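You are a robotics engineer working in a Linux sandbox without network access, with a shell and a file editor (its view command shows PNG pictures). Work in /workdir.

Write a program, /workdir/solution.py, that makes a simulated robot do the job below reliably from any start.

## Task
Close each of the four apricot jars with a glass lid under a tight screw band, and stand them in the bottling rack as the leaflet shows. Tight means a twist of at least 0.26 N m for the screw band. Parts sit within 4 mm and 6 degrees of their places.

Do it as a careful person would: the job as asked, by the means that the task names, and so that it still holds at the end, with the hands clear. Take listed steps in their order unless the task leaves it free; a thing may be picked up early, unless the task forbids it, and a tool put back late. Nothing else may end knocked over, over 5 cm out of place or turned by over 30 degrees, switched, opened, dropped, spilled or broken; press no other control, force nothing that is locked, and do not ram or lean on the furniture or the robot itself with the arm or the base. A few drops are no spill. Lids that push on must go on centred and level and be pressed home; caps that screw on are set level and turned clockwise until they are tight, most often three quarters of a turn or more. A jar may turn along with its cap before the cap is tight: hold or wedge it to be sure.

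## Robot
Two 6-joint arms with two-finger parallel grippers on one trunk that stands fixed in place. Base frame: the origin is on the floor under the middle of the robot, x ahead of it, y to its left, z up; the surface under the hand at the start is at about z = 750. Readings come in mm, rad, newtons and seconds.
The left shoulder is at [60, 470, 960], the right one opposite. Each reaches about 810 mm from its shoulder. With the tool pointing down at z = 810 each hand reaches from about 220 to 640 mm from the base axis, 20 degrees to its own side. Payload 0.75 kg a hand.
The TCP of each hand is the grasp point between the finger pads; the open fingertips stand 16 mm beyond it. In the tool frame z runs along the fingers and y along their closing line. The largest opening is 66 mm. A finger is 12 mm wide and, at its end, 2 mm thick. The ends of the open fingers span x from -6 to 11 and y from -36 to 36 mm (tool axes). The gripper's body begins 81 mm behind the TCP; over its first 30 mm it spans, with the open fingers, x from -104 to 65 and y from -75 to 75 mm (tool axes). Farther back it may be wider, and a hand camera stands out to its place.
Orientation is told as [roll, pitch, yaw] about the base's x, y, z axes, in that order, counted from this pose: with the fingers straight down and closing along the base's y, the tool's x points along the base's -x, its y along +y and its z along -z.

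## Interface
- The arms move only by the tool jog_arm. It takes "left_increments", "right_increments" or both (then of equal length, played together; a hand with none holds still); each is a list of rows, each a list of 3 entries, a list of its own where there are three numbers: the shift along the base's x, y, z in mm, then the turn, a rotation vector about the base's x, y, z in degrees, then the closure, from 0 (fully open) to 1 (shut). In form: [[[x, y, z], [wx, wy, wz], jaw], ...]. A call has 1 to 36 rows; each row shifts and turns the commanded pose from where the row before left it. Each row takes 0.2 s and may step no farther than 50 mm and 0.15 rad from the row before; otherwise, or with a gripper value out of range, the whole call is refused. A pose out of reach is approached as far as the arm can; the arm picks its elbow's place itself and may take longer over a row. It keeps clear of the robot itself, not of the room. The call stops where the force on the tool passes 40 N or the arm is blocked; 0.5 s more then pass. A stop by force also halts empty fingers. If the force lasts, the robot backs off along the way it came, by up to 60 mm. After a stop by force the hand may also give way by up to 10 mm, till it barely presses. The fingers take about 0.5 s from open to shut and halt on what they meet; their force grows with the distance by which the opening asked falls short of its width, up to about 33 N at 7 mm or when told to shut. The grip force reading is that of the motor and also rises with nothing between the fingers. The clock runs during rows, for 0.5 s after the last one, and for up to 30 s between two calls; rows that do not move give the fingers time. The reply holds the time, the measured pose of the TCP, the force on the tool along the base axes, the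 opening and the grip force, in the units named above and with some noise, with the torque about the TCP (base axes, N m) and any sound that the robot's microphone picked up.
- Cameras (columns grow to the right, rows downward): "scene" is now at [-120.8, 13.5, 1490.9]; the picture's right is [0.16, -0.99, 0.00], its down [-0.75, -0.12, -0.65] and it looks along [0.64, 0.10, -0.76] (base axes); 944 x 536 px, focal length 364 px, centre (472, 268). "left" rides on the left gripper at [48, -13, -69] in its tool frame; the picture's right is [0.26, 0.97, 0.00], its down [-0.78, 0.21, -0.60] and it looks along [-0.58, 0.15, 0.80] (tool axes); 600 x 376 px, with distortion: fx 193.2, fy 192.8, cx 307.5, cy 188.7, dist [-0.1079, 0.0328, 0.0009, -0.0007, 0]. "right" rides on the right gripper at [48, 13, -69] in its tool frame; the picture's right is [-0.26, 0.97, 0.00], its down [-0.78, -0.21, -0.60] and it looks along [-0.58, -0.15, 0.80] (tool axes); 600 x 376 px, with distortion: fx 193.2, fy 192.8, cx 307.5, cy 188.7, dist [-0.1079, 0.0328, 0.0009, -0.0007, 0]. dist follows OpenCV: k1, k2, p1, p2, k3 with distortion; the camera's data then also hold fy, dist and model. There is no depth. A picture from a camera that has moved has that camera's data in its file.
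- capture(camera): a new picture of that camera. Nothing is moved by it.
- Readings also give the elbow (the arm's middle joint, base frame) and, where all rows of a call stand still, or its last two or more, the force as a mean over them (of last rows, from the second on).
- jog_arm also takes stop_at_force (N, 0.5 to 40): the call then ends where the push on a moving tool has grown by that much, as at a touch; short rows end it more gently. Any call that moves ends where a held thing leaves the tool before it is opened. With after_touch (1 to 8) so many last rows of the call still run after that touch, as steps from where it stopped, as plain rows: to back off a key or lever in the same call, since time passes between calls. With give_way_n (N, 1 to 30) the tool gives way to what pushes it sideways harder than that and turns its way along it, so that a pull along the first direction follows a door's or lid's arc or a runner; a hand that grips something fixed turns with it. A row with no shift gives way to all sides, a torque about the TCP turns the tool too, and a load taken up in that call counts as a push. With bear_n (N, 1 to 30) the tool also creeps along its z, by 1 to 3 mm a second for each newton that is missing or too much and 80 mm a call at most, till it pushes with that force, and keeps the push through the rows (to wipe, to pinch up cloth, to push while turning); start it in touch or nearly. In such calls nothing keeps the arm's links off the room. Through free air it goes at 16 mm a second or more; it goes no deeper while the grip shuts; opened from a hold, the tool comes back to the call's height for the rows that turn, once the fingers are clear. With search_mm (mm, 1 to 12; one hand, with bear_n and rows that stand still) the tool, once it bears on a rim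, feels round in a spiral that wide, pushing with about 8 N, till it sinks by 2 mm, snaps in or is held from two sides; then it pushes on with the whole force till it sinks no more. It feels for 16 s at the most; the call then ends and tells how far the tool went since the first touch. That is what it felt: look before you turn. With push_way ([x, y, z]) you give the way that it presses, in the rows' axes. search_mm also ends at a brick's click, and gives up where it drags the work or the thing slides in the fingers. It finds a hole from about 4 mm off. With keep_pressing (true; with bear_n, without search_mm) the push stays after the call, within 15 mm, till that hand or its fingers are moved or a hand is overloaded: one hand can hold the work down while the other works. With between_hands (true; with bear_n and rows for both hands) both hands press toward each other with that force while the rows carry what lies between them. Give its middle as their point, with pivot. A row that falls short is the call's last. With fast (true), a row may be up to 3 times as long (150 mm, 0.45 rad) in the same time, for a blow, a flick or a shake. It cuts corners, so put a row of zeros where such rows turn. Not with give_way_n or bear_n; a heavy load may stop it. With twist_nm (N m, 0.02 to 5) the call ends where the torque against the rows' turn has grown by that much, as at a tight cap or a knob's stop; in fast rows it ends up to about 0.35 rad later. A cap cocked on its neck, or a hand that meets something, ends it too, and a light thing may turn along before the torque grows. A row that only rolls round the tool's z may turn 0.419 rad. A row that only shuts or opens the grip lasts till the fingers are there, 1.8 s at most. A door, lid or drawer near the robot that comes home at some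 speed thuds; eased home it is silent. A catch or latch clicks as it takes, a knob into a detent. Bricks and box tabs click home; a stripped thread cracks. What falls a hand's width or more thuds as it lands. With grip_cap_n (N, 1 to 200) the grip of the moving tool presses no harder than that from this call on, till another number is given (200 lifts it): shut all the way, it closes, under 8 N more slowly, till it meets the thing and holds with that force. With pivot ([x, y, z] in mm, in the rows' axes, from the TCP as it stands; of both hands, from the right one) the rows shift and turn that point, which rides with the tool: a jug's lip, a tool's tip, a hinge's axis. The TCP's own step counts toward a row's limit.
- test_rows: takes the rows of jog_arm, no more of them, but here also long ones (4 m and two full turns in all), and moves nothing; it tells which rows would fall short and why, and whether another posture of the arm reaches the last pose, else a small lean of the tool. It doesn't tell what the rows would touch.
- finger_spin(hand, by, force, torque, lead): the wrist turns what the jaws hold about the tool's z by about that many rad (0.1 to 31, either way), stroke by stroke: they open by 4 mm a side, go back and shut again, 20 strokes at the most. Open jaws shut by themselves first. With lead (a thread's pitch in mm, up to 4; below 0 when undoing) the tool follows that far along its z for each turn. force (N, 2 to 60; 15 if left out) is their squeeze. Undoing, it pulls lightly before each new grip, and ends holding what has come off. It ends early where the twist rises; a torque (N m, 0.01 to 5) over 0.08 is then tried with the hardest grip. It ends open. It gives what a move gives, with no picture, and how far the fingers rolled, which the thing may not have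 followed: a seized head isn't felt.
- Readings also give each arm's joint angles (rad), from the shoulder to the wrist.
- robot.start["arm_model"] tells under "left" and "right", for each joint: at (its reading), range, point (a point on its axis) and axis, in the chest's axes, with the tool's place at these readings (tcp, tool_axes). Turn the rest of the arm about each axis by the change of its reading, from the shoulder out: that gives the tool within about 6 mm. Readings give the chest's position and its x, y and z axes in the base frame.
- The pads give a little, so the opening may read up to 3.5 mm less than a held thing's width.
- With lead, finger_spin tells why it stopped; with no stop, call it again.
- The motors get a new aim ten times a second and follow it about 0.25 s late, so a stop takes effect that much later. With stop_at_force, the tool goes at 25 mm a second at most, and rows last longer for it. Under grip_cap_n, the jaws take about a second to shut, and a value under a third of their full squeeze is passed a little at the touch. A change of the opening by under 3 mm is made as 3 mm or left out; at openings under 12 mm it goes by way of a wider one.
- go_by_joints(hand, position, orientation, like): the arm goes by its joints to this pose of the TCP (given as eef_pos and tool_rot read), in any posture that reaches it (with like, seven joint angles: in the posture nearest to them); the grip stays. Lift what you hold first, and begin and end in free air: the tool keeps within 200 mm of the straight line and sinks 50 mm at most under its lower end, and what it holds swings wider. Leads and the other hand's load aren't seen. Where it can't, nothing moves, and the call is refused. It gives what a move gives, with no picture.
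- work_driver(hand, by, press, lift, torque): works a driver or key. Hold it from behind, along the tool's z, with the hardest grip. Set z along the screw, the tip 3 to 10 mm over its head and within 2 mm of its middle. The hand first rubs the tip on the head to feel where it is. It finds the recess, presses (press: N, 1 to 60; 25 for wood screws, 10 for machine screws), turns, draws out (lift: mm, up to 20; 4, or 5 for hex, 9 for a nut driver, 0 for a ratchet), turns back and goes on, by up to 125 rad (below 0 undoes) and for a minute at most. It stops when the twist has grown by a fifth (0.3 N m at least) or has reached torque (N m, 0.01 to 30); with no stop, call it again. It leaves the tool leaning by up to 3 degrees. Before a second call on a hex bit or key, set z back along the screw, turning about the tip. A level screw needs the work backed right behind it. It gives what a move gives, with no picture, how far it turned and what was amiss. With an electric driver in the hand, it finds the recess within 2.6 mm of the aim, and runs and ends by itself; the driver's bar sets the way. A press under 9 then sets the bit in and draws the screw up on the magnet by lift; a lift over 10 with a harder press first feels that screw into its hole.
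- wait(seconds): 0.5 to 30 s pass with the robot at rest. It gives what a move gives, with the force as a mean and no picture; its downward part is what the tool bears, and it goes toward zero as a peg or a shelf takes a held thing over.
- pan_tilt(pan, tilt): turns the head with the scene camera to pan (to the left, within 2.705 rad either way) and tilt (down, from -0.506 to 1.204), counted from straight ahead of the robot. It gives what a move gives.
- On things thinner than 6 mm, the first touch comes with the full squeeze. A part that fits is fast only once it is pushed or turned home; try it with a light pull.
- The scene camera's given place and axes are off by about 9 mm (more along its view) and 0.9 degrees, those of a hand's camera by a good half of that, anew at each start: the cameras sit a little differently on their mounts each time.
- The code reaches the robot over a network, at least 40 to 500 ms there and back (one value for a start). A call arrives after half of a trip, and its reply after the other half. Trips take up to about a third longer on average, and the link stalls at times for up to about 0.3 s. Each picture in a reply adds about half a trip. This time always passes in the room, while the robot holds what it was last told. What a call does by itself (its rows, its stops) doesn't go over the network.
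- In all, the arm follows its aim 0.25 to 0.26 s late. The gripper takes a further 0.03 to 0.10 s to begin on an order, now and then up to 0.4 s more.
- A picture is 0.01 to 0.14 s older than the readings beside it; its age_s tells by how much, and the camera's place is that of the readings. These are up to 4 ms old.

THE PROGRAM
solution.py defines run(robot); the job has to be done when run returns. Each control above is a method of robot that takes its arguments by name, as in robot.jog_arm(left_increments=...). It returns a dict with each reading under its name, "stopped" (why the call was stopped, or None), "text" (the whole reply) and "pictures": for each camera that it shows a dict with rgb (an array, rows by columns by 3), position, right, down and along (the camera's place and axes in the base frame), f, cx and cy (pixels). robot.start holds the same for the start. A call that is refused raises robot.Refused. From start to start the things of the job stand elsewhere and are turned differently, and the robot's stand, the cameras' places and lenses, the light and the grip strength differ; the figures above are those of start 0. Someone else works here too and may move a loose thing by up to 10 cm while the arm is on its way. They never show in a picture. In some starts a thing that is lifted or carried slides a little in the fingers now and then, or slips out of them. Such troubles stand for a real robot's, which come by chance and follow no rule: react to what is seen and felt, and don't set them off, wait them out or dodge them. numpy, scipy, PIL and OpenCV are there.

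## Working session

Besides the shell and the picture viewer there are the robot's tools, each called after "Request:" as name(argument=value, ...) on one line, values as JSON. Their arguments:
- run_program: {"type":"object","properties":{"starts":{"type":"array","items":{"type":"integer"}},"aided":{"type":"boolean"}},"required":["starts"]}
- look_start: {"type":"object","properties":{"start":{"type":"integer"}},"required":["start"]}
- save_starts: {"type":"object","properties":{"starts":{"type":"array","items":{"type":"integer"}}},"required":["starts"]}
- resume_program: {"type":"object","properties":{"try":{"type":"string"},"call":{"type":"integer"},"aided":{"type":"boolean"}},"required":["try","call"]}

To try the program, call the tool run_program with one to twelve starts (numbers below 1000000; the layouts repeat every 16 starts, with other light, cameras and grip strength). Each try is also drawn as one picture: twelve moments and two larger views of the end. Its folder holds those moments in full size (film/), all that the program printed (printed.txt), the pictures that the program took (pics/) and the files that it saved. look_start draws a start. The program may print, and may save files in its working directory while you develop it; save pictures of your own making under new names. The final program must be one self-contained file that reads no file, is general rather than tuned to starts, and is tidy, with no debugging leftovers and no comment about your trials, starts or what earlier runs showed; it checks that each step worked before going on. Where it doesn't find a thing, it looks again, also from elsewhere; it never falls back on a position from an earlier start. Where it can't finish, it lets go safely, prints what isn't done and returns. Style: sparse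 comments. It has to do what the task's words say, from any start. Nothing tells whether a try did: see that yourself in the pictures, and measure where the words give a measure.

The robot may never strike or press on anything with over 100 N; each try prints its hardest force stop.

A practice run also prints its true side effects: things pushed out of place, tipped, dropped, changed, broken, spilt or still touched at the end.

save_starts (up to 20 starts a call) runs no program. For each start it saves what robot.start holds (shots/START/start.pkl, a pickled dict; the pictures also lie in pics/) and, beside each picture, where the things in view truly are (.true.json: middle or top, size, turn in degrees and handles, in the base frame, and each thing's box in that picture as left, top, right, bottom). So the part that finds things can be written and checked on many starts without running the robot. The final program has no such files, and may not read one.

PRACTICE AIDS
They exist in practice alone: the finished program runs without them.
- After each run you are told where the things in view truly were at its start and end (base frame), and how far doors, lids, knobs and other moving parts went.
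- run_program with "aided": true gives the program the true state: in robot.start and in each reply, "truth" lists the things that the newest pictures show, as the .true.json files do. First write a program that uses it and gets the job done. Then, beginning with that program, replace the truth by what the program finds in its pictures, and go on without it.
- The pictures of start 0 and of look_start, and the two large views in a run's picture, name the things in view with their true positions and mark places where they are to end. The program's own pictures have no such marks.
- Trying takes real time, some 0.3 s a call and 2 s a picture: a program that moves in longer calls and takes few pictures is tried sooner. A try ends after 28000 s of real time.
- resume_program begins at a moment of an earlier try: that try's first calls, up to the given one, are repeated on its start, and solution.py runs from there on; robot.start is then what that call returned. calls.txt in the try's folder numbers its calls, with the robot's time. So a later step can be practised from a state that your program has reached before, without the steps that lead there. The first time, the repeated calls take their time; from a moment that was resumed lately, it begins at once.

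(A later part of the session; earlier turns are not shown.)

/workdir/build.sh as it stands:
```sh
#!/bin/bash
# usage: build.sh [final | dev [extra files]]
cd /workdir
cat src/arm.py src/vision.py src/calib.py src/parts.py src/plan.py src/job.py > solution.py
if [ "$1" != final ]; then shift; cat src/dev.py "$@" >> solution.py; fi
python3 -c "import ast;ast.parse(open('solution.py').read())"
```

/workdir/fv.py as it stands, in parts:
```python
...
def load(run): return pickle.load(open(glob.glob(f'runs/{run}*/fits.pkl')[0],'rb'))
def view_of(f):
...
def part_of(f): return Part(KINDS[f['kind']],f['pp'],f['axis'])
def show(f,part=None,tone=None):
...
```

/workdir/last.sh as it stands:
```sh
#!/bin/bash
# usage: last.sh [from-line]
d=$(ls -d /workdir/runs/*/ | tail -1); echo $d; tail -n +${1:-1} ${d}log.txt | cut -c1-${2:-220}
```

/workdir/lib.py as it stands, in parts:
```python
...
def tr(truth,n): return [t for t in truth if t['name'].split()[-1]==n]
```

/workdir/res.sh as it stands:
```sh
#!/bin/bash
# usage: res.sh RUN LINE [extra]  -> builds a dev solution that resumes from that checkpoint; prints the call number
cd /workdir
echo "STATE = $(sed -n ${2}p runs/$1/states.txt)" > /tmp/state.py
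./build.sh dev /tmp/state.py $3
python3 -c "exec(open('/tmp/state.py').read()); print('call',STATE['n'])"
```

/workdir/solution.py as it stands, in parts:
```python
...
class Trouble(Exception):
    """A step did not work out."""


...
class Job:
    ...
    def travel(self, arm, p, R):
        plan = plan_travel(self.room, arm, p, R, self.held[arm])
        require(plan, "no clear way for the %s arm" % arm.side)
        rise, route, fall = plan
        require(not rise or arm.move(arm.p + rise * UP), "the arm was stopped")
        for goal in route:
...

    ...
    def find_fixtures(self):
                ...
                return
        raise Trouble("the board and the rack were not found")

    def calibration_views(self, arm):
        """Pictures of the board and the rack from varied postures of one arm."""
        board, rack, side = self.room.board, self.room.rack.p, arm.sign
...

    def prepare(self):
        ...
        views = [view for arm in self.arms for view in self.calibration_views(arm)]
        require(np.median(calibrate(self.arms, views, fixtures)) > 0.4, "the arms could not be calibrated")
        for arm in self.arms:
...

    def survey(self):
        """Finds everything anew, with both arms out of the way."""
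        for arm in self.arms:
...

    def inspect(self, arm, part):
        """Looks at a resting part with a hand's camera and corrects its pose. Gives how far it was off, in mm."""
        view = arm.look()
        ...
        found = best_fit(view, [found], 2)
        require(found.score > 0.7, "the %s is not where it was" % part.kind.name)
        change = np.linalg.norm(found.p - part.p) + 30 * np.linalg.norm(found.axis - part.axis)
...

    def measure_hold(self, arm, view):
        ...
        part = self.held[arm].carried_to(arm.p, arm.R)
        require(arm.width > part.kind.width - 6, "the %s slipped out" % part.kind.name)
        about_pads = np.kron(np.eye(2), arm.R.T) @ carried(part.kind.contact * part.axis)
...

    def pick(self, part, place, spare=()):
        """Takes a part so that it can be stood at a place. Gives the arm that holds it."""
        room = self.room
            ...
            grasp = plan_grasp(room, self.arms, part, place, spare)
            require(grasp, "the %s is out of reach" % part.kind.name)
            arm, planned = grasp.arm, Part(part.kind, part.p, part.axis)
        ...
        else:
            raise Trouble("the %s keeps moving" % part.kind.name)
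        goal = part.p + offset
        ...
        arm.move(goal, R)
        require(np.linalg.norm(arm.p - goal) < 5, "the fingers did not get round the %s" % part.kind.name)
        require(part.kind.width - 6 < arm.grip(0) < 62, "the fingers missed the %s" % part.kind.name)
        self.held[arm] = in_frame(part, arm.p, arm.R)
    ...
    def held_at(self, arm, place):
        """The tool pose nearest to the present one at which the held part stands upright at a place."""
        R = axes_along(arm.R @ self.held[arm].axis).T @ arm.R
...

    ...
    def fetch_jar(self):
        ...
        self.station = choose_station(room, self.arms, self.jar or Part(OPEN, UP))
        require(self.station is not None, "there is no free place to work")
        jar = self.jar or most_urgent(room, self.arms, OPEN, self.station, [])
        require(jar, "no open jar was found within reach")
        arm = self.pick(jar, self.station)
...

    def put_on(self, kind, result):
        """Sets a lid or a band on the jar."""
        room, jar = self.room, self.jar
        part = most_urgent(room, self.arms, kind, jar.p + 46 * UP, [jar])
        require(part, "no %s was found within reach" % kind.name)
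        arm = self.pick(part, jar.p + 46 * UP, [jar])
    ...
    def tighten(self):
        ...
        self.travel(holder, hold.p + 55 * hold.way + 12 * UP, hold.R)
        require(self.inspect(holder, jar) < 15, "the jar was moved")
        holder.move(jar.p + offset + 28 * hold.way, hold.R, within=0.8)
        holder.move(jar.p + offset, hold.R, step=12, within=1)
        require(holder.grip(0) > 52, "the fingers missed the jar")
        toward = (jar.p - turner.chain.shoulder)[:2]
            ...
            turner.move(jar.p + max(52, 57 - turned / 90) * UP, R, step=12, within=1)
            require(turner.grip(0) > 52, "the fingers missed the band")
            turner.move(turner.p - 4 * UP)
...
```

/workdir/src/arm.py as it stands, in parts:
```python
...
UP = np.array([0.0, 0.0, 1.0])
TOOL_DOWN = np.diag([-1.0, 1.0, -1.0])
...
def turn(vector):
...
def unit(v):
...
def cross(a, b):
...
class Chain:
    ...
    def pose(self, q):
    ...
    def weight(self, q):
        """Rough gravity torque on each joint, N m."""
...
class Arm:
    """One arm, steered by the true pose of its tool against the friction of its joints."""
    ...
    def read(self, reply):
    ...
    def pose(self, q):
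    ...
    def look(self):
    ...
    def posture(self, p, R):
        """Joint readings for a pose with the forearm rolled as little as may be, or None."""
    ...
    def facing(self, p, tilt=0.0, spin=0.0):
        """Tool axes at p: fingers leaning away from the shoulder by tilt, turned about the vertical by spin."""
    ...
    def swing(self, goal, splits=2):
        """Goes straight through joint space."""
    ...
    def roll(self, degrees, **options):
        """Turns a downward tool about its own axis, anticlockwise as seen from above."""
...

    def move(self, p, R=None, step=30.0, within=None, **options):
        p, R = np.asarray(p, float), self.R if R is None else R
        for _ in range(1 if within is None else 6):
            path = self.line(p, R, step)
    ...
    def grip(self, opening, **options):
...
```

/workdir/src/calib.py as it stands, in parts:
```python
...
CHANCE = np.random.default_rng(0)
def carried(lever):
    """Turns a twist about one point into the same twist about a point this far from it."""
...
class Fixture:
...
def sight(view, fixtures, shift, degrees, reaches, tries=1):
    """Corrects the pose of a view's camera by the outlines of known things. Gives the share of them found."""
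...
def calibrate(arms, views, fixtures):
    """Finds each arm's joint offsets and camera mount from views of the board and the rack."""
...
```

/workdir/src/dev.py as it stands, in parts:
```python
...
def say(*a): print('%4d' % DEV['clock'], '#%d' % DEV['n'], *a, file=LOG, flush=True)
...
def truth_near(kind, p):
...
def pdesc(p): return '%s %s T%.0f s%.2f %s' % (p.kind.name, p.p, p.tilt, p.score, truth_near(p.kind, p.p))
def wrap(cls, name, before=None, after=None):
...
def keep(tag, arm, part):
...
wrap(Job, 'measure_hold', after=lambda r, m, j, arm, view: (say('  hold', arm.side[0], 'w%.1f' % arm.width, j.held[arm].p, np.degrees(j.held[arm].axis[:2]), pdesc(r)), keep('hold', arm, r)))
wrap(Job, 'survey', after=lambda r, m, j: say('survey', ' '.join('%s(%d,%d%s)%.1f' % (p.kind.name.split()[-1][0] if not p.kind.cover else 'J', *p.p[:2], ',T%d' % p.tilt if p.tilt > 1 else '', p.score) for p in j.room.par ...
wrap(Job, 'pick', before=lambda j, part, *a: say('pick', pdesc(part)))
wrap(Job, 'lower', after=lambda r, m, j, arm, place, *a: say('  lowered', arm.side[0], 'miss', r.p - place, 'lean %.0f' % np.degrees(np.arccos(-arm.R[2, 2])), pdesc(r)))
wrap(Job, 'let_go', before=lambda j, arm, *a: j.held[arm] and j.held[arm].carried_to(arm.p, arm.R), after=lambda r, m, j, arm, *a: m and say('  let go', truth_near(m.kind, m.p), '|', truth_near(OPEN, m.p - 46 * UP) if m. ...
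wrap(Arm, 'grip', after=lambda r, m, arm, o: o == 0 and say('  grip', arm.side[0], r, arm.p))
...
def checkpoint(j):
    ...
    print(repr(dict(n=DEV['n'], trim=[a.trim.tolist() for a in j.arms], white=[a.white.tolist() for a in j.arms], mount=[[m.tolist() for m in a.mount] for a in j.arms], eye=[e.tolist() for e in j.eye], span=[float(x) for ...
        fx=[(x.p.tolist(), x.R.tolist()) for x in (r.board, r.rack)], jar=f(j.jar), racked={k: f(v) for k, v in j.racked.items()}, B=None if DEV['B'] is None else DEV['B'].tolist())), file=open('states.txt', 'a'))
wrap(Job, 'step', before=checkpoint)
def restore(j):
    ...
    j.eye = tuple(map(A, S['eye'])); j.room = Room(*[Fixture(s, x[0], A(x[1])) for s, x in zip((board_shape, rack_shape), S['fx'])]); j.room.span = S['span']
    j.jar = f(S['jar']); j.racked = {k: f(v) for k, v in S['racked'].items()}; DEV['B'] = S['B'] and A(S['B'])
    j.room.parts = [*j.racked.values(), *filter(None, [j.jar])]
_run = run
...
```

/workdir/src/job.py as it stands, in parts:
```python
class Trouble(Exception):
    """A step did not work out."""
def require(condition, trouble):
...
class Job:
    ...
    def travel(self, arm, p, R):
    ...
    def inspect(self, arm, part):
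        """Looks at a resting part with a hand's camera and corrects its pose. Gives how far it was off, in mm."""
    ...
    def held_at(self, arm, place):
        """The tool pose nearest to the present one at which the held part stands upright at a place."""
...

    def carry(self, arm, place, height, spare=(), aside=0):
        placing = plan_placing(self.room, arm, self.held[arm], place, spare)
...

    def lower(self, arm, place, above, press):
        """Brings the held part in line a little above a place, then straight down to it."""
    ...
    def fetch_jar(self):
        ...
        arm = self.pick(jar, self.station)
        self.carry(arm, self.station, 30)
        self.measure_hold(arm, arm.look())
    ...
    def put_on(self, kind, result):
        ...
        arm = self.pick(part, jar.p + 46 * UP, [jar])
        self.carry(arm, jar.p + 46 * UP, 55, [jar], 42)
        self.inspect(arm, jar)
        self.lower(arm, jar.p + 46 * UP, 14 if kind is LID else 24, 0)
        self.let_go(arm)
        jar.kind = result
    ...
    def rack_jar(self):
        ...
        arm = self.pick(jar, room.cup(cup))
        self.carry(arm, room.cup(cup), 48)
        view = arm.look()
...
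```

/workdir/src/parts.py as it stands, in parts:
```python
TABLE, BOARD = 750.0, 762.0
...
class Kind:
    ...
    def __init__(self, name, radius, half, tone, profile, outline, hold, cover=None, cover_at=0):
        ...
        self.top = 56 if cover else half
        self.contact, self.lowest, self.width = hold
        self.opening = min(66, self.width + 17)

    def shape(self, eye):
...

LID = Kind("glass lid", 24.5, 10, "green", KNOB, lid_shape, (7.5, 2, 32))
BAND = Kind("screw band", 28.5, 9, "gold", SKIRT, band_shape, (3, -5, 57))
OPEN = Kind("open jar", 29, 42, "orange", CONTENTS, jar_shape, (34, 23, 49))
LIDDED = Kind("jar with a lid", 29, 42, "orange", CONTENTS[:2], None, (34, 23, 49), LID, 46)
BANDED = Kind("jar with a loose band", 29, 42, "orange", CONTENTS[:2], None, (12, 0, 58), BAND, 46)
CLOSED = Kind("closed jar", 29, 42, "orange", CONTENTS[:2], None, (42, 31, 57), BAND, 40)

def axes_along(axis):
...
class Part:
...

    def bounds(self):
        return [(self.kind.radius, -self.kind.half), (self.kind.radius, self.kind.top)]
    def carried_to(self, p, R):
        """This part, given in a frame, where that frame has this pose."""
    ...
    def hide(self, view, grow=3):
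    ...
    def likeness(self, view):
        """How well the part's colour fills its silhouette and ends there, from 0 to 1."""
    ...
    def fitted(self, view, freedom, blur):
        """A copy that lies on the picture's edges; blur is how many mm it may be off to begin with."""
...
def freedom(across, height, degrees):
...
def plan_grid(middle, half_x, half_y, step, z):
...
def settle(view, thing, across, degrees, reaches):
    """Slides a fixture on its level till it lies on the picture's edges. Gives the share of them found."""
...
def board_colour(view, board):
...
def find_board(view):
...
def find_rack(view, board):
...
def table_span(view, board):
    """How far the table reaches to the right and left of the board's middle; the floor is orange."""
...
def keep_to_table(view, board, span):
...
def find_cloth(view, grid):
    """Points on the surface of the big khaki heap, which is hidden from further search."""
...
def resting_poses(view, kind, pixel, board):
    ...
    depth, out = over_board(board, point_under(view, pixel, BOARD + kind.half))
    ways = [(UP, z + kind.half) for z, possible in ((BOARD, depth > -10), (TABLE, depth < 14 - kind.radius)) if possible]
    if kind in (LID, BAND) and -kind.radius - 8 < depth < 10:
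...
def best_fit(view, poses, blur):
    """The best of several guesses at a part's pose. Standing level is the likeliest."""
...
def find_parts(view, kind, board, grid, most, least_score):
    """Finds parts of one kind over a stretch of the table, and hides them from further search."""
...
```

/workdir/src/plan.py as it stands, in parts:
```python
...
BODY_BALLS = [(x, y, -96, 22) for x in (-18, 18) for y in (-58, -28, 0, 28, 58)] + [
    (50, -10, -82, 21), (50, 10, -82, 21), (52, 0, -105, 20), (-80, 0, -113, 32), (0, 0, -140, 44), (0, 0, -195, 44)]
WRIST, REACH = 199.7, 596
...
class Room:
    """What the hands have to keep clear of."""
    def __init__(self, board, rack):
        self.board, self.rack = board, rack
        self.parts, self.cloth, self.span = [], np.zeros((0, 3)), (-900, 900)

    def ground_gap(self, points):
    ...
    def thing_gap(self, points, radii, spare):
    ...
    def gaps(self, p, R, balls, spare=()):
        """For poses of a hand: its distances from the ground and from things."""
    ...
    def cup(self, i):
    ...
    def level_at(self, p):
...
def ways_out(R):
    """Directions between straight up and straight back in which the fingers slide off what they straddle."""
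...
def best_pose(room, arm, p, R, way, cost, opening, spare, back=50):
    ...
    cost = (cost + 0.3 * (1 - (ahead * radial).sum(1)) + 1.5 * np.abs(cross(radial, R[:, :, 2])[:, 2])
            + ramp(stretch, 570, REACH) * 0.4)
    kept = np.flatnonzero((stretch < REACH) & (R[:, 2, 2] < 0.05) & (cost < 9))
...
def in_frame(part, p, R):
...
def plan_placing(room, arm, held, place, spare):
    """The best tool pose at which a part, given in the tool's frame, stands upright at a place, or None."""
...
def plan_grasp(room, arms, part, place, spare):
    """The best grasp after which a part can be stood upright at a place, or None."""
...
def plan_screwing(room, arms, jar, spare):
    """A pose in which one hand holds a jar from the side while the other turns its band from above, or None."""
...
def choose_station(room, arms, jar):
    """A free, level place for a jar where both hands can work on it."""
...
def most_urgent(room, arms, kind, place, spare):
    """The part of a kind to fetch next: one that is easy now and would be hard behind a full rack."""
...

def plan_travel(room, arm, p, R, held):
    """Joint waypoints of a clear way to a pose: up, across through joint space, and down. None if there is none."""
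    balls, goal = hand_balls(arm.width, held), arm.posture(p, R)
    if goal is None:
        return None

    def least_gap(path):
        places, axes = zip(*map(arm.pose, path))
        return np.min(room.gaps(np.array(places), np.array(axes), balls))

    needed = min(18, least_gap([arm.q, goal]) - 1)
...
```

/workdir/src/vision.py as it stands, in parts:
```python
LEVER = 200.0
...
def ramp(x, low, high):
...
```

Request:
resume_program(try="027_start49", call=102, aided=true)

```text
start 49: the program ran to its end; ended at 171 s after 14 calls; force stops 0; side effects: ww bottling band2 is still touched; picture: runs/028_start49/film.png
truly, at the start (base frame, mm): apricot preserve jar middle [614.0, 146.0, 804.0], turned 20.0 degrees; glass jar lid middle [537.0, 397.0, 760.0], turned 37.0 degrees; apricot preserve jar middle [713.0, -76.0, 804.0], turned -171.0 degrees; glass jar lid middle [454.0, -340.0, 772.0], turned 10.0 degrees; apricot preserve jar middle [432.0, 151.0, 804.0], turned 62.0 degrees; glass jar lid middle [575.0, 233.0, 772.0], turned 167.0 degrees; apricot preserve jar middle [434.0, -197.0, 804.0], turned 84.0 degrees; glass jar lid middle [603.0, -190.0, 772.0], turned 120.0 degrees; screw band middle [630.0, 320.0, 771.0], turned -90.0 degrees; screw band middle [615.0, -379.0, 771.0], turned -144.0 degrees; screw band middle [525.0, 320.0, 771.0], turned -90.0 degrees; screw band middle [710.0, -334.0, 771.0], turned 21.0 degrees; bottling rack middle [555.0, -10.0, 784.0], turned -90.0 degrees; bottling board middle [570.0, -10.0, 756.0], turned -90.0 degrees
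truly, at the end (base frame, mm): apricot preserve jar middle [614.0, 146.0, 804.0], turned 20.0 degrees; glass jar lid middle [537.0, 397.0, 760.0], turned 37.0 degrees; apricot preserve jar middle [344.0, 5.0, 792.0], turned -147.0 degrees; glass jar lid middle [341.0, 3.0, 841.0], turned 44.0 degrees; apricot preserve jar middle [432.0, 151.0, 804.0], turned 62.0 degrees; glass jar lid middle [575.0, 233.0, 772.0], turned 167.0 degrees; apricot preserve jar middle [434.0, -197.0, 804.0], turned 84.0 degrees; glass jar lid middle [603.0, -190.0, 772.0], turned 120.0 degrees; screw band middle [630.0, 320.0, 771.0], turned -90.0 degrees; screw band middle [617.0, -379.0, 809.0], turned -144.0 degrees; screw band middle [525.0, 320.0, 771.0], turned -90.0 degrees; screw band middle [710.0, -334.0, 771.0], turned 21.0 degrees; khaki shorts middle [591.0, -523.0, 783.0], its own corners (two of the hem, then the upper outer ends) [[601.0, -478.0, 751.0], [472.0, -487.0, 751.0], [473.0, -591.0, 756.0], [621.0, -617.0, 752.0]], the middle of its top edge [515.0, -544.0, 751.0], 18% lying open; bottling board middle [570.0, -10.0, 756.0], turned -90.0 degrees; bottling rack middle [555.0, -10.0, 784.0], turned -90.0 degrees
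FAILED Trouble('no clear way for the right arm')
```

```bash
cd /workdir; ./last.sh 2 200 | head -90
```

```text
/workdir/runs/028_start49/
 155 #106 pick screw band [ 621.6 -377.5  771. ] T0 s1.45 band err [ 1.5 -2.4 -0. ] T0 y-144
 162 #109   inspect r screw band [ 620.3 -375.6  771. ] T0 s1.63 band err [ 0.1 -0.5  0. ] T0 y-144 change 2.4
 164 #111   inspect r screw band [ 619.9 -375.   771. ] T0 s1.51 band err [-0.3  0.1  0. ] T0 y-144 change 0.7
 168 #114   grip r 55.8 [ 621.8 -373.7  781.6]
 170 #116   hold r w55.8 [ 2.2 -0.3  8.7] [ 2.1 -0.2] screw band [ 621.6 -375.5  810.2] T3 s1.15 band err [-0.6 -0.4  1.2] T1 y-144
 170 #116 !! TROUBLE in travel no clear way for the right arm
 170 #116 Trouble('no clear way for the right arm') [('run', 1389), ('run', 1318), ('work', 1312), ('step', 1305), ('put_on', 1234), ('carry', 1199), ('travel', 1012), ('require', 998)]
 170 #116 end
```

```bash
cd /workdir; python3 - <<'E'
s=open('src/job.py').read()
a=s.index("    def carry("); b=s.index("    def lower(")
s=s[:a]+'''    def carry(self, arm, place, spare=()):
        """Brings the held part near a place, to where the hand's camera sees past it onto that place."""
        held = self.held[arm]
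        placing = plan_placing(self.room, arm, held, place, spare)
        require(placing, "the %s can't be set down there" % held.kind.name)
        views = [(placing.p + height * UP, placing.R) for height in (50, 40)]
        if held.kind in (LID, BAND):
            lean = np.arccos(-placing.R[2, 2])
            axes = [placing.R @ turn([0, -max(np.radians(tilt) - lean, 0), 0]) for tilt in (20, 30, 10, 40)]
            views = [(place - R @ [45, 0, 66], R) for R in axes]
        for p, R in views:
            if plan_travel(self.room, arm, p, R, held):
                return self.travel(arm, p, R)
        raise Trouble("no clear way for the %s" % held.kind.name)

'''+s[b:]
s=s.replace("self.carry(arm, jar.p + 46 * UP, 55, [jar], 42)","self.carry(arm, jar.p + 46 * UP, [jar])")
s=s.replace("self.carry(arm, self.station, 30)","self.carry(arm, self.station)").replace("self.carry(arm, room.cup(cup), 48)","self.carry(arm, room.cup(cup))")
s=s.replace('''        self.inspect(arm, jar)
        self.lower(arm, jar.p + 46 * UP,''','''        self.inspect(arm, jar)
        arm.move(*self.held_at(arm, jar.p + (46 + 34) * UP))
        self.lower(arm, jar.p + 46 * UP,''')
open('src/job.py','w').write(s)
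E
python3 -c "
from lib import *
R=TOOL_DOWN@turn([0,-0.3,0]); print(R[:,2])"; ./res.sh 018_start49 1
```

```text
[ 0.3   0.   -0.96]
call 52
```

Request:
resume_program(try="018_start49", call=52, aided=true)

```text
start 49: the program ran to its end; ended at 152 s after 51 calls; force stops 0; side effects: none; picture: runs/029_start49/film.png
truly, at the start (base frame, mm): apricot preserve jar middle [614.0, 146.0, 804.0], turned 20.0 degrees; glass jar lid middle [537.0, 397.0, 760.0], turned 37.0 degrees; apricot preserve jar middle [713.0, -76.0, 804.0], turned -171.0 degrees; glass jar lid middle [454.0, -340.0, 772.0], turned 10.0 degrees; apricot preserve jar middle [432.0, 151.0, 804.0], turned 62.0 degrees; glass jar lid middle [575.0, 233.0, 772.0], turned 167.0 degrees; apricot preserve jar middle [434.0, -197.0, 804.0], turned 84.0 degrees; glass jar lid middle [603.0, -190.0, 772.0], turned 120.0 degrees; screw band middle [630.0, 320.0, 771.0], turned -90.0 degrees; screw band middle [615.0, -379.0, 771.0], turned -144.0 degrees; screw band middle [525.0, 320.0, 771.0], turned -90.0 degrees; screw band middle [710.0, -334.0, 771.0], turned 21.0 degrees; bottling rack middle [555.0, -10.0, 784.0], turned -90.0 degrees; bottling board middle [570.0, -10.0, 756.0], turned -90.0 degrees
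truly, at the end (base frame, mm): apricot preserve jar middle [614.0, 146.0, 804.0], turned 20.0 degrees; glass jar lid middle [537.0, 397.0, 760.0], turned 37.0 degrees; apricot preserve jar middle [360.0, 30.0, 792.0], turned -141.0 degrees; glass jar lid middle [454.0, -340.0, 772.0], turned 10.0 degrees; apricot preserve jar middle [432.0, 151.0, 804.0], turned 62.0 degrees; glass jar lid middle [362.0, 33.0, 841.0], turned 135.0 degrees; apricot preserve jar middle [434.0, -197.0, 804.0], turned 84.0 degrees; glass jar lid middle [603.0, -190.0, 772.0], turned 120.0 degrees; screw band middle [615.0, -379.0, 771.0], turned -144.0 degrees; screw band middle [525.0, 320.0, 771.0], turned -90.0 degrees; screw band middle [710.0, -334.0, 771.0], turned 21.0 degrees; bottling rack middle [555.0, -10.0, 784.0], turned -90.0 degrees; bottling board middle [570.0, -10.0, 756.0], turned -90.0 degrees; khaki shorts middle [591.0, -523.0, 783.0], its own corners (two of the hem, then the upper outer ends) [[601.0, -478.0, 751.0], [472.0, -487.0, 751.0], [473.0, -591.0, 756.0], [621.0, -617.0, 752.0]], the middle of its top edge [515.0, -544.0, 751.0], 18% lying open
FAILED ValueError('max() iterable argument is empty')
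```

```bash
cd /workdir; ./last.sh 2 200 | head -90
```

```text
/workdir/runs/029_start49/
   0 #55 pick open jar [711.8 -71.3 804. ] T0 s0.97 jar err [-3.9 -0.   0. ] T0 y-171
  89 #57   inspect r open jar [716.7 -73.2 804. ] T0 s1.30 jar err [ 1.  -1.9  0. ] T0 y-171 change 5.3
  94 #61   inspect r open jar [715.9 -73.3 804. ] T0 s1.24 jar err [ 0.2 -2.   0. ] T0 y-171 change 0.8
  98 #64   grip r 56.7 [713.2 -74.4 839.2]
 101 #67   hold r w56.1 [30.4  0.  18. ] [-51.5  -0.3] open jar [695.5 -86.3 831.8] T1 s0.00 jar err [-5.3 -4.9 -0.2] T16 y-173
 107 #71   hold r w56.1 [34.5  0.1 17.2] [-54.4  -0.3] open jar [336.6  -5.1 835.6] T8 s0.71 jar err [-3.5 -8.8 -3.4] T17 y-142
 116 #78   lowered r miss [ 0.5 -0.6  1.4] lean 72 open jar [340.5  -0.6 793.4] T0 s0.00 jar err [-2.6 -7.3 -5.6] T23 y-143
 119 #80   let go jar err [-20.4 -33.4   1.4] T0 y-141 | 
 119 #81   inspect r open jar [358.4  27.3 792. ] T0 s1.35 jar err [-2.4 -5.6 -0. ] T0 y-141 change 32.9
 123 #83 survey j(358,27)1.3 j(436,-192)1.3 j(613,146)1.3 j(432,151)1.3 b(621,-377)1.5 b(716,-331)1.4 b(527,324)1.3 b(632,324)1.2 l(571,233)1.3 l(455,-337)1.3 l(603,-187)1.3 l(530,392)1.0
 123 #83 pick glass lid [571.8 233.6 772. ] T0 s1.28 lid err [-3.4 -3.  -0. ] T0 y167
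 130 #86   inspect l glass lid [575.5 236.  772. ] T0 s1.45 lid err [ 0.3 -0.6 -0. ] T0 y167 change 4.4
 133 #89   inspect l glass lid [575.5 235.9 772. ] T0 s1.45 lid err [ 0.2 -0.7 -0. ] T0 y167 change 0.1
 138 #92   grip l 39.0 [574.6 233.3 790.2]
 139 #94   hold l w39.0 [-1.2 -0.9 15.4] [-6.6 -0.2] glass lid [576.3 231.9 809.2] T6 s1.27 lid err [ 2.1 -1.7 -4.8] T27 y169
 143 #97   hold l w39.0 [-1.2 -1.7 15.5] [-6.6 -0.2] glass lid [371.6   6.2 900.9] T13 s1.42 lid err [ 1.6 -3.7 -4.1] T32 y135
 143 #97   inspect l open jar [360.5  33.  792. ] T0 s0.86 jar err [-0.3  0.2  0. ] T0 y-141 change 6.1
 148 #100   lowered l miss [1.8 0.1 2.8] lean 7 glass lid [362.3  33.2 840.8] T1 s0.00 lid err [ 0.5 -1.7 -5.2] T27 y134
 151 #102   let go lid err [-1.5 -1.7 -0.2] T17 y135 | jar err [0.5 1.3 2.8] T0 y-141
 151 #103 ValueError('max() iterable argument is empty') [('run', 1399), ('run', 1328), ('work', 1322), ('step', 1313), ('put_on', 1249), ('inspect', 1117), ('find_parts', 782), ('best_fit', 766)]
 151 #103 end
```

```bash
cd /workdir; python3 - <<'E'
from fv import *
F=load('029'); S=[f for f in F if f['n'] in (67,71,81,94,97)]
sheet([show(f)[:300,100:500] for f in S],3,labels=['%d %s'%(f['n'],f['tag']) for f in S])
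print(F[2]['truth'][0])
E
```

```text
{'name': 'apricot preserve jar', 'centre': [614.0, 146.0, 804.0], 'size': [58.0, 58.0, 84.0], 'yaw': 20.0, 'tilt': 0, 'foot_top_z': [762.0, 846.0]}
```

View /tmp/a.png

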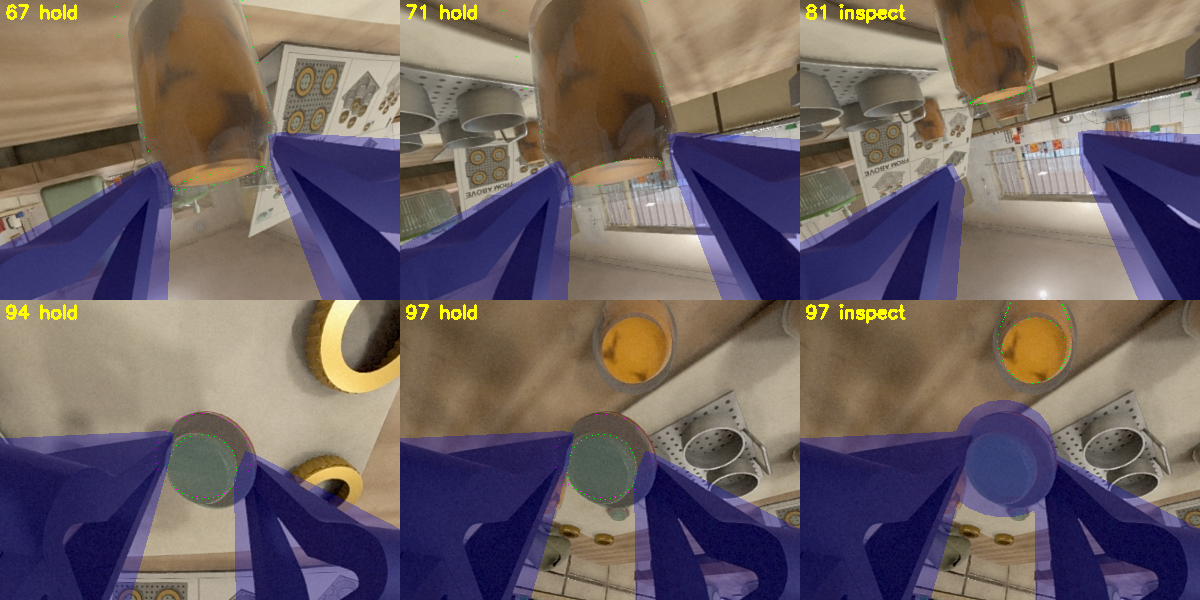

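```bash
cd /workdir; cat > t.py <<'E'
from fv import *
def pivoted(part,R,a):
    ax=turn(R[:,1]*np.radians(a))@part.axis; return Part(part.kind,part.p+part.kind.contact*(part.axis-ax),ax)
ims=[]
for run,n in (('029',67),('029',71),('027',67),('027',71),('026',66),('024',87)):
    f=[f for f in load(run) if f['n']==n][0]; v=view_of(f); p,R=f['tool']; T=min(tr(f['truth'],'jar'),key=lambda t:np.linalg.norm(t['centre']-f['pp']))
    P=part_of(f); c=P.p+34*P.axis; P=Part(OPEN,c-34*UP); out=[]
    for a in (-24,-12,0,12,24):
        g=pivoted(P,R,a); ab=np.kron(np.eye(2),R.T)@carried(34*g.axis); play=np.array([2,.5,2,.3,np.radians(6)*LEVER,.3]); r=g.fitted(v,ab.T@np.diag(play**-2)@ab,4)
        out.append((r.score,r)); print('  %d: %.0f L%.2f H%.2f e%s'%(a,np.degrees(cross(UP,r.axis)@R[:,1]),r.likeness(v),r.score-r.likeness(v),np.round(r.p-T['centre']-[2.2,3.6,0])),end='')
    print(' T',T['tilt']); r=max(out,key=lambda o:o[0])[1]
    if len(ims)<6: ims+=[show(f,r)[:260,180:430],show(f,r,'orange')[:260,180:430]]
sheet(ims,6)
E
python3 t.py
```

```text
  -24: -19 L0.63 H0.30 e[9. 4. 1.]  -12: -16 L0.59 H0.51 e[ 0. -1. -0.]  0: 8 L0.51 H0.27 e[-7. -5. -3.]  12: 8 L0.51 H0.28 e[-7. -5. -3.]  24: 9 L0.50 H0.28 e[-7. -6. -3.] T 16
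  -24: -18 L0.50 H0.27 e[5. 5. 0.]  -12: -16 L0.58 H0.51 e[-1. -4. -1.]  0: 8 L0.53 H0.30 e[ -4. -11.  -3.]  12: 8 L0.53 H0.31 e[ -4. -11.  -3.]  24: 9 L0.53 H0.31 e[ -4. -11.  -3.] T 17
  -24: -21 L0.36 H0.11 e[ 4.  4. 11.]  -12: -16 L0.48 H0.15 e[3. 3. 9.]  0: -1 L0.51 H0.13 e[-6. -2.  8.]  12: 0 L0.51 H0.12 e[-5. -2.  7.]  24: 15 L0.39 H0.06 e[-14.  -7.   9.] T 4
  -24: -23 L-0.03 H0.11 e[13. 17.  9.]  -12: -9 L0.29 H0.12 e[7. 7. 4.]  0: -2 L0.58 H0.16 e[3. 4. 1.]  12: 12 L0.61 H0.30 e[-1. -0.  5.]  24: 13 L0.61 H0.29 e[-1. -0.  5.] T 4
  -24: -10 L0.68 H0.27 e[ 3.  1. -3.]  -12: -2 L0.69 H0.45 e[ 1. -0. -1.]  0: -2 L0.69 H0.45 e[ 2. -0. -1.]  12: 4 L0.69 H0.49 e[ 1. -1. -1.]  24: 4 L0.69 H0.49 e[ 1. -1. -1.] T 1
  -24: -20 L0.51 H0.23 e[ 5. -5.  0.]  -12: -12 L0.53 H0.25 e[ 2. -3.  1.]  0: -1 L0.51 H0.40 e[-1. -0.  2.]  12: -0 L0.51 H0.39 e[-2. -0.  2.]  24: 17 L0.38 H0.10 e[-10.   4.   5.] T 0
```

View /tmp/a.png

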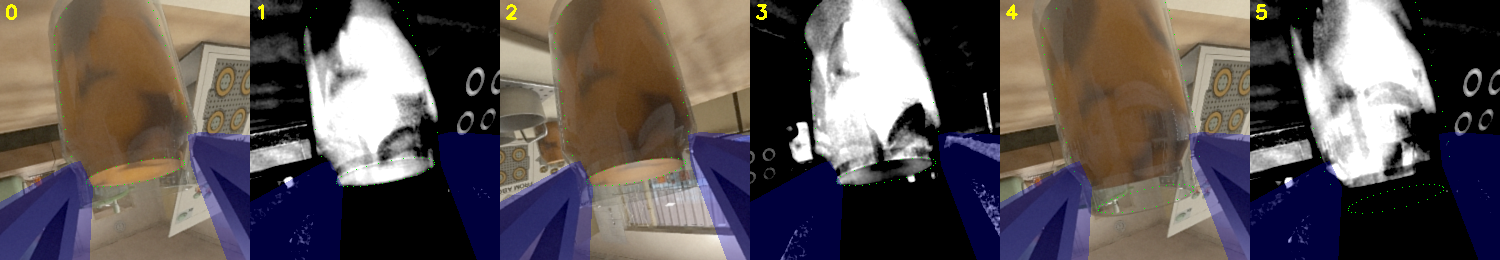

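```bash
cd /workdir; cp -r src old/src_a; python3 - <<'E'
s=open('src/parts.py').read()
s=s.replace('''        self.contact, self.lowest, self.width = hold
        self.opening = min(66, self.width + 17)
''','''        self.contact, self.lowest, self.opening, self.widths = hold
''')
s=s.replace("(7.5, 2, 32))","(8.5, 3.7, 46, (28, 35.5)))").replace("(3, -5, 57))","(3, -4, 66, (51, 59)))")
s=s.replace("(34, 23, 49)","(34, 23, 66, (44, 60))").replace("(12, 0, 58)","(12, 0, 66, (52, 60))").replace("(42, 31, 57)","(42, 31, 66, (51, 60))")
s=s.replace("(TABLE, depth < 14 - kind.radius))","(TABLE, depth < max(-5, 14 - kind.radius)))")
s=s.replace('''    def bounds(self):''','''    def pivoted(self, way, angle):
        """This part, turned about the line through the places where the fingers hold it."""
        axis = turn(way * angle) @ self.axis
        return Part(self.kind, self.p + self.kind.contact * (self.axis - axis), axis)

    def bounds(self):''')
open('src/parts.py','w').write(s)

s=open('src/plan.py').read()
s=s.replace("self.parts, self.cloth, self.span = [], np.zeros((0, 3)), (-900, 900)","self.parts, self.cloth, self.span = [], np.zeros((0, 3)), (-900, 900)\n        self.whim = 0.0")
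s=s.replace("+ ramp(stretch, 570, REACH) * 0.4)","+ ramp(stretch, 570, REACH) * 0.4 + room.whim * CHANCE.random(len(p)))")
s=s.replace('''def plan_travel(room, arm, p, R, held):''','''def plan_travel(room, arm, p, R, held, other):''')
s=s.replace('''        return np.min(room.gaps(np.array(places), np.array(axes), balls))
''','''        places, axes = np.array(places), np.array(axes)
        points = places[:, None] + balls[:, :3] @ axes.transpose(0, 2, 1)
        apart = np.linalg.norm(points[:, :, None] - in_the_way, axis=-1) - balls[:, 3:] - other_balls[:, 3]
        return min(np.min(room.gaps(places, axes, balls)), apart.min())
''')
s=s.replace('''    if goal is None:
        return None

    def least_gap''','''    if goal is None:
        return None
    other_balls = np.array(BODY_BALLS, float)
    in_the_way = other.p + other_balls[:, :3] @ other.R.T

    def least_gap''')
open('src/plan.py','w').write(s)
E
cat > src/job.py <<'E'


class Trouble(Exception):
    """A step did not work out."""


def require(condition, trouble):
    if not condition:
        raise Trouble(trouble)


STOPPED = "the arm was stopped"
STAGES = [OPEN, LIDDED, BANDED, CLOSED]


class Job:
    def __init__(self, robot):
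        self.robot = robot
        self.arms = [Arm(robot, "left"), Arm(robot, "right")]
        self.held = {arm: None for arm in self.arms}
        self.room = self.eye = self.jar = None
        self.racked = set()
        self.strength = 10.5

    def other(self, arm):
        return self.arms[1 - self.arms.index(arm)]

    def route(self, arm, p, R):
        return plan_travel(self.room, arm, p, R, self.held[arm], self.other(arm))

    def travel(self, arm, p, R):
        plan = self.route(arm, p, R)
        require(plan, "no clear way for the %s arm" % arm.side)
        rise, route, fall = plan
        require(not rise or arm.move(arm.p + rise * UP), STOPPED)
        for goal in route:
            require(arm.swing(goal), STOPPED)
        require(not fall or arm.move(p, R), STOPPED)

    def park(self, arm):
        p = arm.chain.shoulder + [250, 120 * arm.sign, 40]
        if np.linalg.norm(arm.p - p) < 40:
            return
        if self.room:
            self.travel(arm, p, arm.facing(p))
        else:
            require(arm.swing(arm.posture(p, arm.facing(p))), STOPPED)

    def scene_view(self):
        time.sleep(0.25)
        view = View(self.robot.capture(camera="scene")["pictures"]["scene"])
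        if self.eye:
            view.p, view.R = self.eye
            view.balance(board_colour(view, self.room.board))
        return view

    def find_fixtures(self):
        for pan, tilt in ((0, 0.85), (0.25, 0.75), (-0.25, 0.75), (0, 0.95)):
            self.robot.pan_tilt(pan=pan, tilt=tilt)
            view = self.scene_view()
            board, board_share = find_board(view)
            rack, rack_share = find_rack(view, board)
            if min(board_share, rack_share) > 0.45:
                self.room, self.eye = Room(board, rack), (view.p, view.R)
                self.room.span = table_span(view, board)
                return
        raise Trouble("the board and the rack were not found")

    def calibration_views(self, arm):
        """Pictures of the board and the rack from varied postures of one arm."""
        board, rack, side = self.room.board, self.room.rack.p, arm.sign
        corner, far, near = (board.p + board.R @ [x, y * side, 0] for x, y in ((-110, 300), (100, 300), (-150, 60)))
        views = []
        for target, tilt, spin, z in ((corner, 0, 0, 925), (far, 20, 0, 915), (corner, 15, -70, 930), (rack, 25, -70, 930),
                                      (near, 0, -130, 925), (rack, 0, 0, 1010), (rack, 30, 0, 915), (rack, 25, 70, 930),
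                                      (near, 0, 135, 920), (rack, 48, 20, 915), (rack, 65, 0, 915)):
            R = arm.facing(target, tilt, spin * side)
            ray, eye = R @ [-0.28, 0.07 * side, 0.96], R @ arm.mount[0]
            p = target - eye + ray * max((z - target[2] + eye[2]) / ray[2], -330) * [1, 1, 0]
            p[2] = z
            inward = unit((arm.chain.shoulder - p) * [1, 1, 0])
            p = next((p + s * inward for s in range(0, 400, 20) if arm.posture(p + s * inward, R) is not None), None)
            if p is not None and self.route(arm, p, R):
                self.travel(arm, p, R)
                views.append(arm.look())
        self.park(arm)
        return views

    def prepare(self):
        self.room = self.eye = None
        for arm in self.arms:
            self.park(arm)
        self.find_fixtures()
        self.survey()
        fixtures = [self.room.board, self.room.rack]
        views = [view for arm in self.arms for view in self.calibration_views(arm)]
        require(np.median(calibrate(self.arms, views, fixtures)) > 0.4, "the arms could not be calibrated")
        for arm in self.arms:
            arm.read(arm.reply)
        view = self.scene_view()
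        sight(view, fixtures, 12, 1, (12, 8, 6, 4, 3, 2.5), 10)
        self.eye = view.p, view.R

    def in_rack(self):
        return [Part(CLOSED, self.room.cup(i)) for i in self.racked]

    def check_rack(self, view):
        """Follows the rack if someone has moved it."""
        mask, rack = view.clear.copy(), self.room.rack
        for jar in self.in_rack():
            jar.hide(view)
        share = settle(view, Fixture(rack_shape, rack.p, rack.R), 2, 1, (3, 2.5))
        if share < 0.35:
            view.clear = mask.copy()
            found, better = find_rack(view, self.room.board)
            if better > share + 0.1 and np.linalg.norm(found.p - rack.p) > 6:
                self.room.rack = found
        view.clear = mask

    def survey(self):
        """Finds everything anew, with both arms out of the way."""
        for arm in self.arms:
            self.park(arm)
        room, view = self.room, self.scene_view()
        grid = plan_grid([room.board.p[0] - 40, room.board.p[1]], 320, 640, 4, BOARD)
        keep_to_table(view, room.board, room.span)
        room.cloth = find_cloth(view, grid)
        self.check_rack(view)
        room.parts = self.in_rack()
        for jar in room.parts:
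            jar.hide(view)
        if self.jar:
            here = best_fit(view, [self.jar], 6)
            if here.score < 0.6 or np.linalg.norm(here.p - self.jar.p) > 10:
                found = find_parts(view, self.jar.kind, room.board, grid, 1, 0.6) if self.jar.kind.cover else []
                self.jar = found[0] if found else None
        if self.jar:
            room.parts.append(self.jar)
            self.jar.hide(view)
        stage = STAGES.index(self.jar.kind) if self.jar else -1
        missing = {kind: 4 - len(self.racked) - (stage >= used) for kind, used in ((OPEN, 0), (BAND, 2), (LID, 1))}
        for least_score in (1.0, 0.6):
            for kind in missing:
                found = find_parts(view, kind, room.board, grid, missing[kind], least_score)
                missing[kind] -= len(found)
                room.parts += found

    def inspect(self, arm, part):
        """Looks at a resting part with a hand's camera and corrects its pose. Gives how far it was off, in mm."""
        view = arm.look()
        if self.held[arm]:
            self.measure_hold(arm, view).hide(view)
        found = best_fit(view, [part], 7)
        if found.score < 1.2:
            grid = plan_grid(part.p, 111, 111, 3, self.room.level_at(part.p))
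            mask = view.clear.copy()
            for neighbour in self.room.parts:
                if neighbour is not part and neighbour.kind.tone == part.kind.tone:
                    neighbour.hide(view)
            found = max([found] + find_parts(view, part.kind, self.room.board, grid, 1, 0.6), key=lambda guess: guess.score)
            view.clear = mask
        found = best_fit(view, [found], 2)
        require(found.score > 0.7, "the %s is not where it was" % part.kind.name)
        change = np.linalg.norm(found.p - part.p) + 30 * np.linalg.norm(found.axis - part.axis)
        part.p, part.axis, part.score = found.p, found.axis, found.score
        return change

    def measure_hold(self, arm, view):
        """Finds how the held part sits in the fingers, where it may slide and pivot. Gives it in the base frame."""
        part = self.held[arm].carried_to(arm.p, arm.R)
        require(arm.width > part.kind.widths[0], "the %s slipped out" % part.kind.name)

        def fit(guess, slide, degrees, blur, doubt):
            about_pads = np.kron(np.eye(2), arm.R.T) @ carried(guess.kind.contact * guess.axis)
            play = np.array([slide, 0.5, slide, 0.3, np.radians(degrees) * LEVER, 0.3])
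            found = guess.fitted(view, about_pads.T @ np.diag(play ** -2) @ about_pads, blur)
            found.score -= doubt
            return found

        guesses = [fit(part, 0.25, 0.1, 2, 0), fit(part, 3, 0.1, 6, 0.06)]
        guesses += [fit(part.pivoted(arm.R[:, 1], angle), 2, 6, 4, 0.12) for angle in np.radians(np.arange(-30, 31, 10))]
        found = max(guesses, key=lambda guess: guess.score)
        if found.score > 0.7:
            self.held[arm], part = in_frame(found, arm.p, arm.R), found
        return part

    def pick(self, part, place, spare=()):
        """Takes a part so that it can be stood at a place. Gives the arm that holds it."""
        room, kind = self.room, part.kind
        for _ in range(4):
            grasp = plan_grasp(room, self.arms, part, place, spare)
            require(grasp, "the %s is out of reach" % kind.name)
            arm, planned = grasp.arm, Part(kind, part.p, part.axis)
            self.park(self.other(arm))
            if abs(arm.width - kind.opening) > 2:
                arm.grip(kind.opening)
            self.travel(arm, grasp.p + 55 * grasp.way, grasp.R)
            if self.inspect(arm, part) > 9:
                continue
            R = turn(cross(planned.axis, part.axis)) @ grasp.R
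            offset = R @ grasp.R.T @ (grasp.p - planned.p)
            require(arm.move(part.p + offset + 24 * grasp.way, R, within=1.2), STOPPED)
            if self.inspect(arm, part) < 5:
                break
            arm.move(arm.p + 30 * grasp.way)
        else:
            raise Trouble("the %s keeps moving" % kind.name)
        goal = part.p + offset
        arm.move(goal + 6 * grasp.way, R, step=12)
        arm.move(goal, R, within=1.0, tries=3)
        require(np.linalg.norm(arm.p - goal) < 5, "the fingers did not get round the %s" % kind.name)
        require(kind.widths[0] < arm.grip(0) < kind.widths[1], "the fingers missed the %s" % kind.name)
        self.held[arm] = in_frame(part, arm.p, arm.R)
        self.held[arm].p[1] = 0
        room.parts.remove(part)
        self.lift(arm, part)
        self.measure_hold(arm, arm.look())
        return arm

    def lift(self, arm, part):
        """The shoulder can't raise a jar at full stretch, so that is drawn nearer on its way up."""
        start, shift = arm.p, 0
        needed = 48 * (abs(arm.chain.weight(arm.q)[1]) - self.strength) * (part.kind in STAGES)
        inward = unit((arm.chain.shoulder - part.p) * [1, 1, 0])
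        for share, angle in [(s, a) for s in (0.4, 0.6, 0.8, 1) for a in np.radians([55, -55, 40, -40, 20, -20, 0])]:
            way = turn(UP * angle) @ inward * share * needed / np.cos(angle)
            if needed > 0 and self.room.thing_gap(part.p - 30 * UP + np.outer([0.5, 0.75, 1], way), 29, ()).min() > 8:
                shift = way
        require(arm.move(start + shift + 35 * UP, step=12 if needed > 0 else 30), STOPPED)
        if arm.p[2] < start[2] + 12:
            self.strength -= 0.4
            raise Trouble("the %s could not be lifted" % part.kind.name)

    def held_at(self, arm, place):
        """The tool pose nearest to the present one at which the held part stands upright at a place."""
        R = axes_along(arm.R @ self.held[arm].axis).T @ arm.R
        return place - R @ self.held[arm].p, R

    def carry(self, arm, place, spare=()):
        """Brings the held part near a place, to where the hand's camera sees past it onto that place."""
        held = self.held[arm]
        placing = plan_placing(self.room, arm, held, place, spare)
        require(placing, "the %s can't be set down there" % held.kind.name)
        views = [(placing.p + height * UP, placing.R) for height in (50, 40)]
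        if held.kind in (LID, BAND):
            lean = np.arccos(-placing.R[2, 2])
            axes = [placing.R @ turn([0, -max(np.radians(tilt) - lean, 0), 0]) for tilt in (20, 30, 10, 40)]
            views = [(place - R @ [38, 0, 68], R) for R in axes]
        for p, R in views:
            if self.route(arm, p, R):
                return self.travel(arm, p, R)
        raise Trouble("no clear way for the %s" % held.kind.name)

    def lower(self, arm, place, above, press):
        """Brings the held part in line a little above a place, then straight down. Gives how high it stayed."""
        require(arm.move(*self.held_at(arm, place + above * UP), within=0.6), STOPPED)
        arm.move(*self.held_at(arm, place - press * UP), step=8)
        require(arm.width > self.held[arm].kind.widths[0], "the %s slipped out" % self.held[arm].kind.name)
        return self.held[arm].carried_to(arm.p, arm.R).p[2] - place[2]

    def let_go(self, arm):
        part = self.held[arm]
        arm.grip(min(66, part.kind.opening + 6) if part else 66)
        self.held[arm] = None
        arm.move(arm.p + 42 * ways_out(arm.R[None])[0])

    def fetch_jar(self):
        room = self.room
        station = choose_station(room, self.arms, self.jar or Part(OPEN, UP))
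        require(station is not None, "there is no free place to work")
        jar = self.jar or most_urgent(room, self.arms, OPEN, station, [])
        require(jar, "no open jar was found within reach")
        arm = self.pick(jar, station)
        self.carry(arm, station)
        self.measure_hold(arm, arm.look())
        self.lower(arm, station, 12, 1.5)
        self.let_go(arm)
        self.jar = Part(jar.kind, station)
        room.parts.append(self.jar)
        self.inspect(arm, self.jar)

    def put_on(self, kind, result):
        """Sets a lid or a band on the jar."""
        room, jar = self.room, self.jar
        part = most_urgent(room, self.arms, kind, jar.p + 46 * UP, [jar])
        require(part, "no %s was found within reach" % kind.name)
        arm = self.pick(part, jar.p + 46 * UP, [jar])
        for _ in range(3):
            self.carry(arm, jar.p + 46 * UP, [jar])
            if self.inspect(arm, jar) < 15:
                break
        require(arm.move(*self.held_at(arm, jar.p + 82 * UP)), STOPPED)
        self.lower(arm, jar.p + 46 * UP, 12 if kind is LID else 20, 0)
        self.let_go(arm)
        jar.kind = result
        self.check_cover(arm)

    def check_cover(self, arm):
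        view, cover = arm.look(), self.jar.cover()
        return max((cover.fitted(view, freedom(5, 3, 6), blur) for blur in (3, 8)), key=lambda guess: guess.score)

    def tighten(self):
        room, jar = self.room, self.jar
        hold = plan_screwing(room, self.arms, jar.p, [jar])
        holder, turner = hold.arm, self.other(hold.arm)
        offset = hold.p - jar.p
        holder.grip(66)
        self.travel(holder, hold.p + 55 * hold.way + 12 * UP, hold.R)
        require(self.inspect(holder, jar) < 15, "the jar was moved")
        require(holder.move(jar.p + offset + 28 * hold.way, hold.R, within=0.8), STOPPED)
        require(holder.move(jar.p + offset, hold.R, step=12, within=1), STOPPED)
        require(holder.grip(0) > 52, "the fingers missed the jar")
        toward = (jar.p - turner.chain.shoulder)[:2]
        clear = np.degrees(np.arctan2(*-hold.way[1::-1]) - np.arctan2(*toward[::-1]))
        first = np.clip((clear + 180) % 360 - 180, -100, 100) + 60
        R = turner.facing(jar.p, 0, first)
        turner.read(holder.reply)
        turner.grip(66)
        self.travel(turner, jar.p + 100 * UP, R)
        self.inspect(turner, jar)
        turner.move(jar.p + 80 * UP, R, within=0.8)
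        turned = 0
        while turned < 900:
            turner.move(jar.p + max(52, 57 - turned / 90) * UP, R, step=12, within=1)
            require(turner.grip(0) > 52, "the fingers missed the band")
            turner.move(turner.p - 4 * UP)
            start = turner.q[5]
            tight = not turner.roll(-120, twist_nm=0.3)
            turned += np.degrees(abs(turner.q[5] - start))
            turner.move(turner.p + 2 * UP)
            turner.grip(66)
            if tight:
                break
            turner.roll(np.degrees(abs(turner.q[5] - start)))
        turner.move(turner.p + 45 * UP)
        jar.kind = CLOSED
        self.check_cover(turner)
        holder.read(turner.reply)
        holder.grip(66)
        holder.move(holder.p + 50 * hold.way)
        self.park(turner)

    def rack_jar(self):
        room, jar = self.room, self.jar
        cup = min(set(range(4)) - self.racked)
        arm = self.pick(jar, room.cup(cup))
        self.carry(arm, room.cup(cup))
        view = arm.look()
        self.measure_hold(arm, view).hide(view)
        for other in self.in_rack():
            other.hide(view)
        settle(view, room.rack, 3, 1, (8, 6, 4, 3, 2.5))
        require(self.lower(arm, room.cup(cup), 36, 1) < 8, "the jar did not go into its cup")
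        self.let_go(arm)
        jar.p = room.cup(cup)
        room.parts.append(jar)
        self.check_cover(arm)
        self.racked.add(cup)
        self.jar = None

    def step(self):
        self.survey()
        jar = self.jar
        if jar and jar.kind is CLOSED:
            self.rack_jar()
        elif not jar or jar.tilt > 5 or not plan_screwing(self.room, self.arms, jar.p, [jar]):
            self.fetch_jar()
        elif jar.kind is OPEN:
            self.put_on(LID, LIDDED)
        elif jar.kind is LIDDED:
            self.put_on(BAND, BANDED)
        else:
            self.tighten()

    def work(self):
        self.prepare()
        while len(self.racked) < 4:
            self.step()
        for arm in self.arms:
            self.park(arm)


def run(robot):
    Job(robot).work()
E
python3 - <<'E'
s=open('/workdir/src/arm.py').read()
s=s.replace("def move(self, p, R=None, step=30.0, within=None, **options):","def move(self, p, R=None, step=30.0, within=None, tries=5, **options):").replace("1 if within is None else 6","1 if within is None else tries")
open('/workdir/src/arm.py','w').write(s)
s=open('/workdir/src/dev.py').read()
s=s.replace("racked={k: f(v) for k, v in j.racked.items()}","racked=sorted(j.racked)").replace("j.racked = {k: f(v) for k, v in S['racked'].items()}","j.racked = set(S['racked'])").replace("[*j.racked.values(), *filter","[*j.in_rack(), *filter")
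s=s.replace("say('  lowered', arm.side[0], 'miss', r.p - place, 'lean %.0f' % np.degrees(np.arccos(-arm.R[2, 2])), pdesc(r))","say('  lowered', arm.side[0], 'miss', j.held[arm].carried_to(arm.p, arm.R).p - place, 'lean %.0f' % np.degrees(np.arccos(-arm.R[2, 2])))")
s=s.replace("wrap(Job, 'survey',","wrap(Job, 'check_cover', after=lambda r, m, j, arm: (say('  cover', arm.side[0], 'off', r.p - j.jar.p, pdesc(r), '|', truth_near(OPEN, j.jar.p)), keep('cover', arm, r)))\nwrap(Job, 'survey',")
s=s.replace("after=lambda r, m, j, arm, *a: m and say('  let go', truth_near(m.kind, m.p), '|', truth_near(OPEN, m.p - 46 * UP) if m.kind in (LID, BAND) else ''))","after=lambda r, m, j, arm, *a: None)")
open('/workdir/src/dev.py','w').write(s)
E
./res.sh 018_start49 1
```

```text
call 52
```

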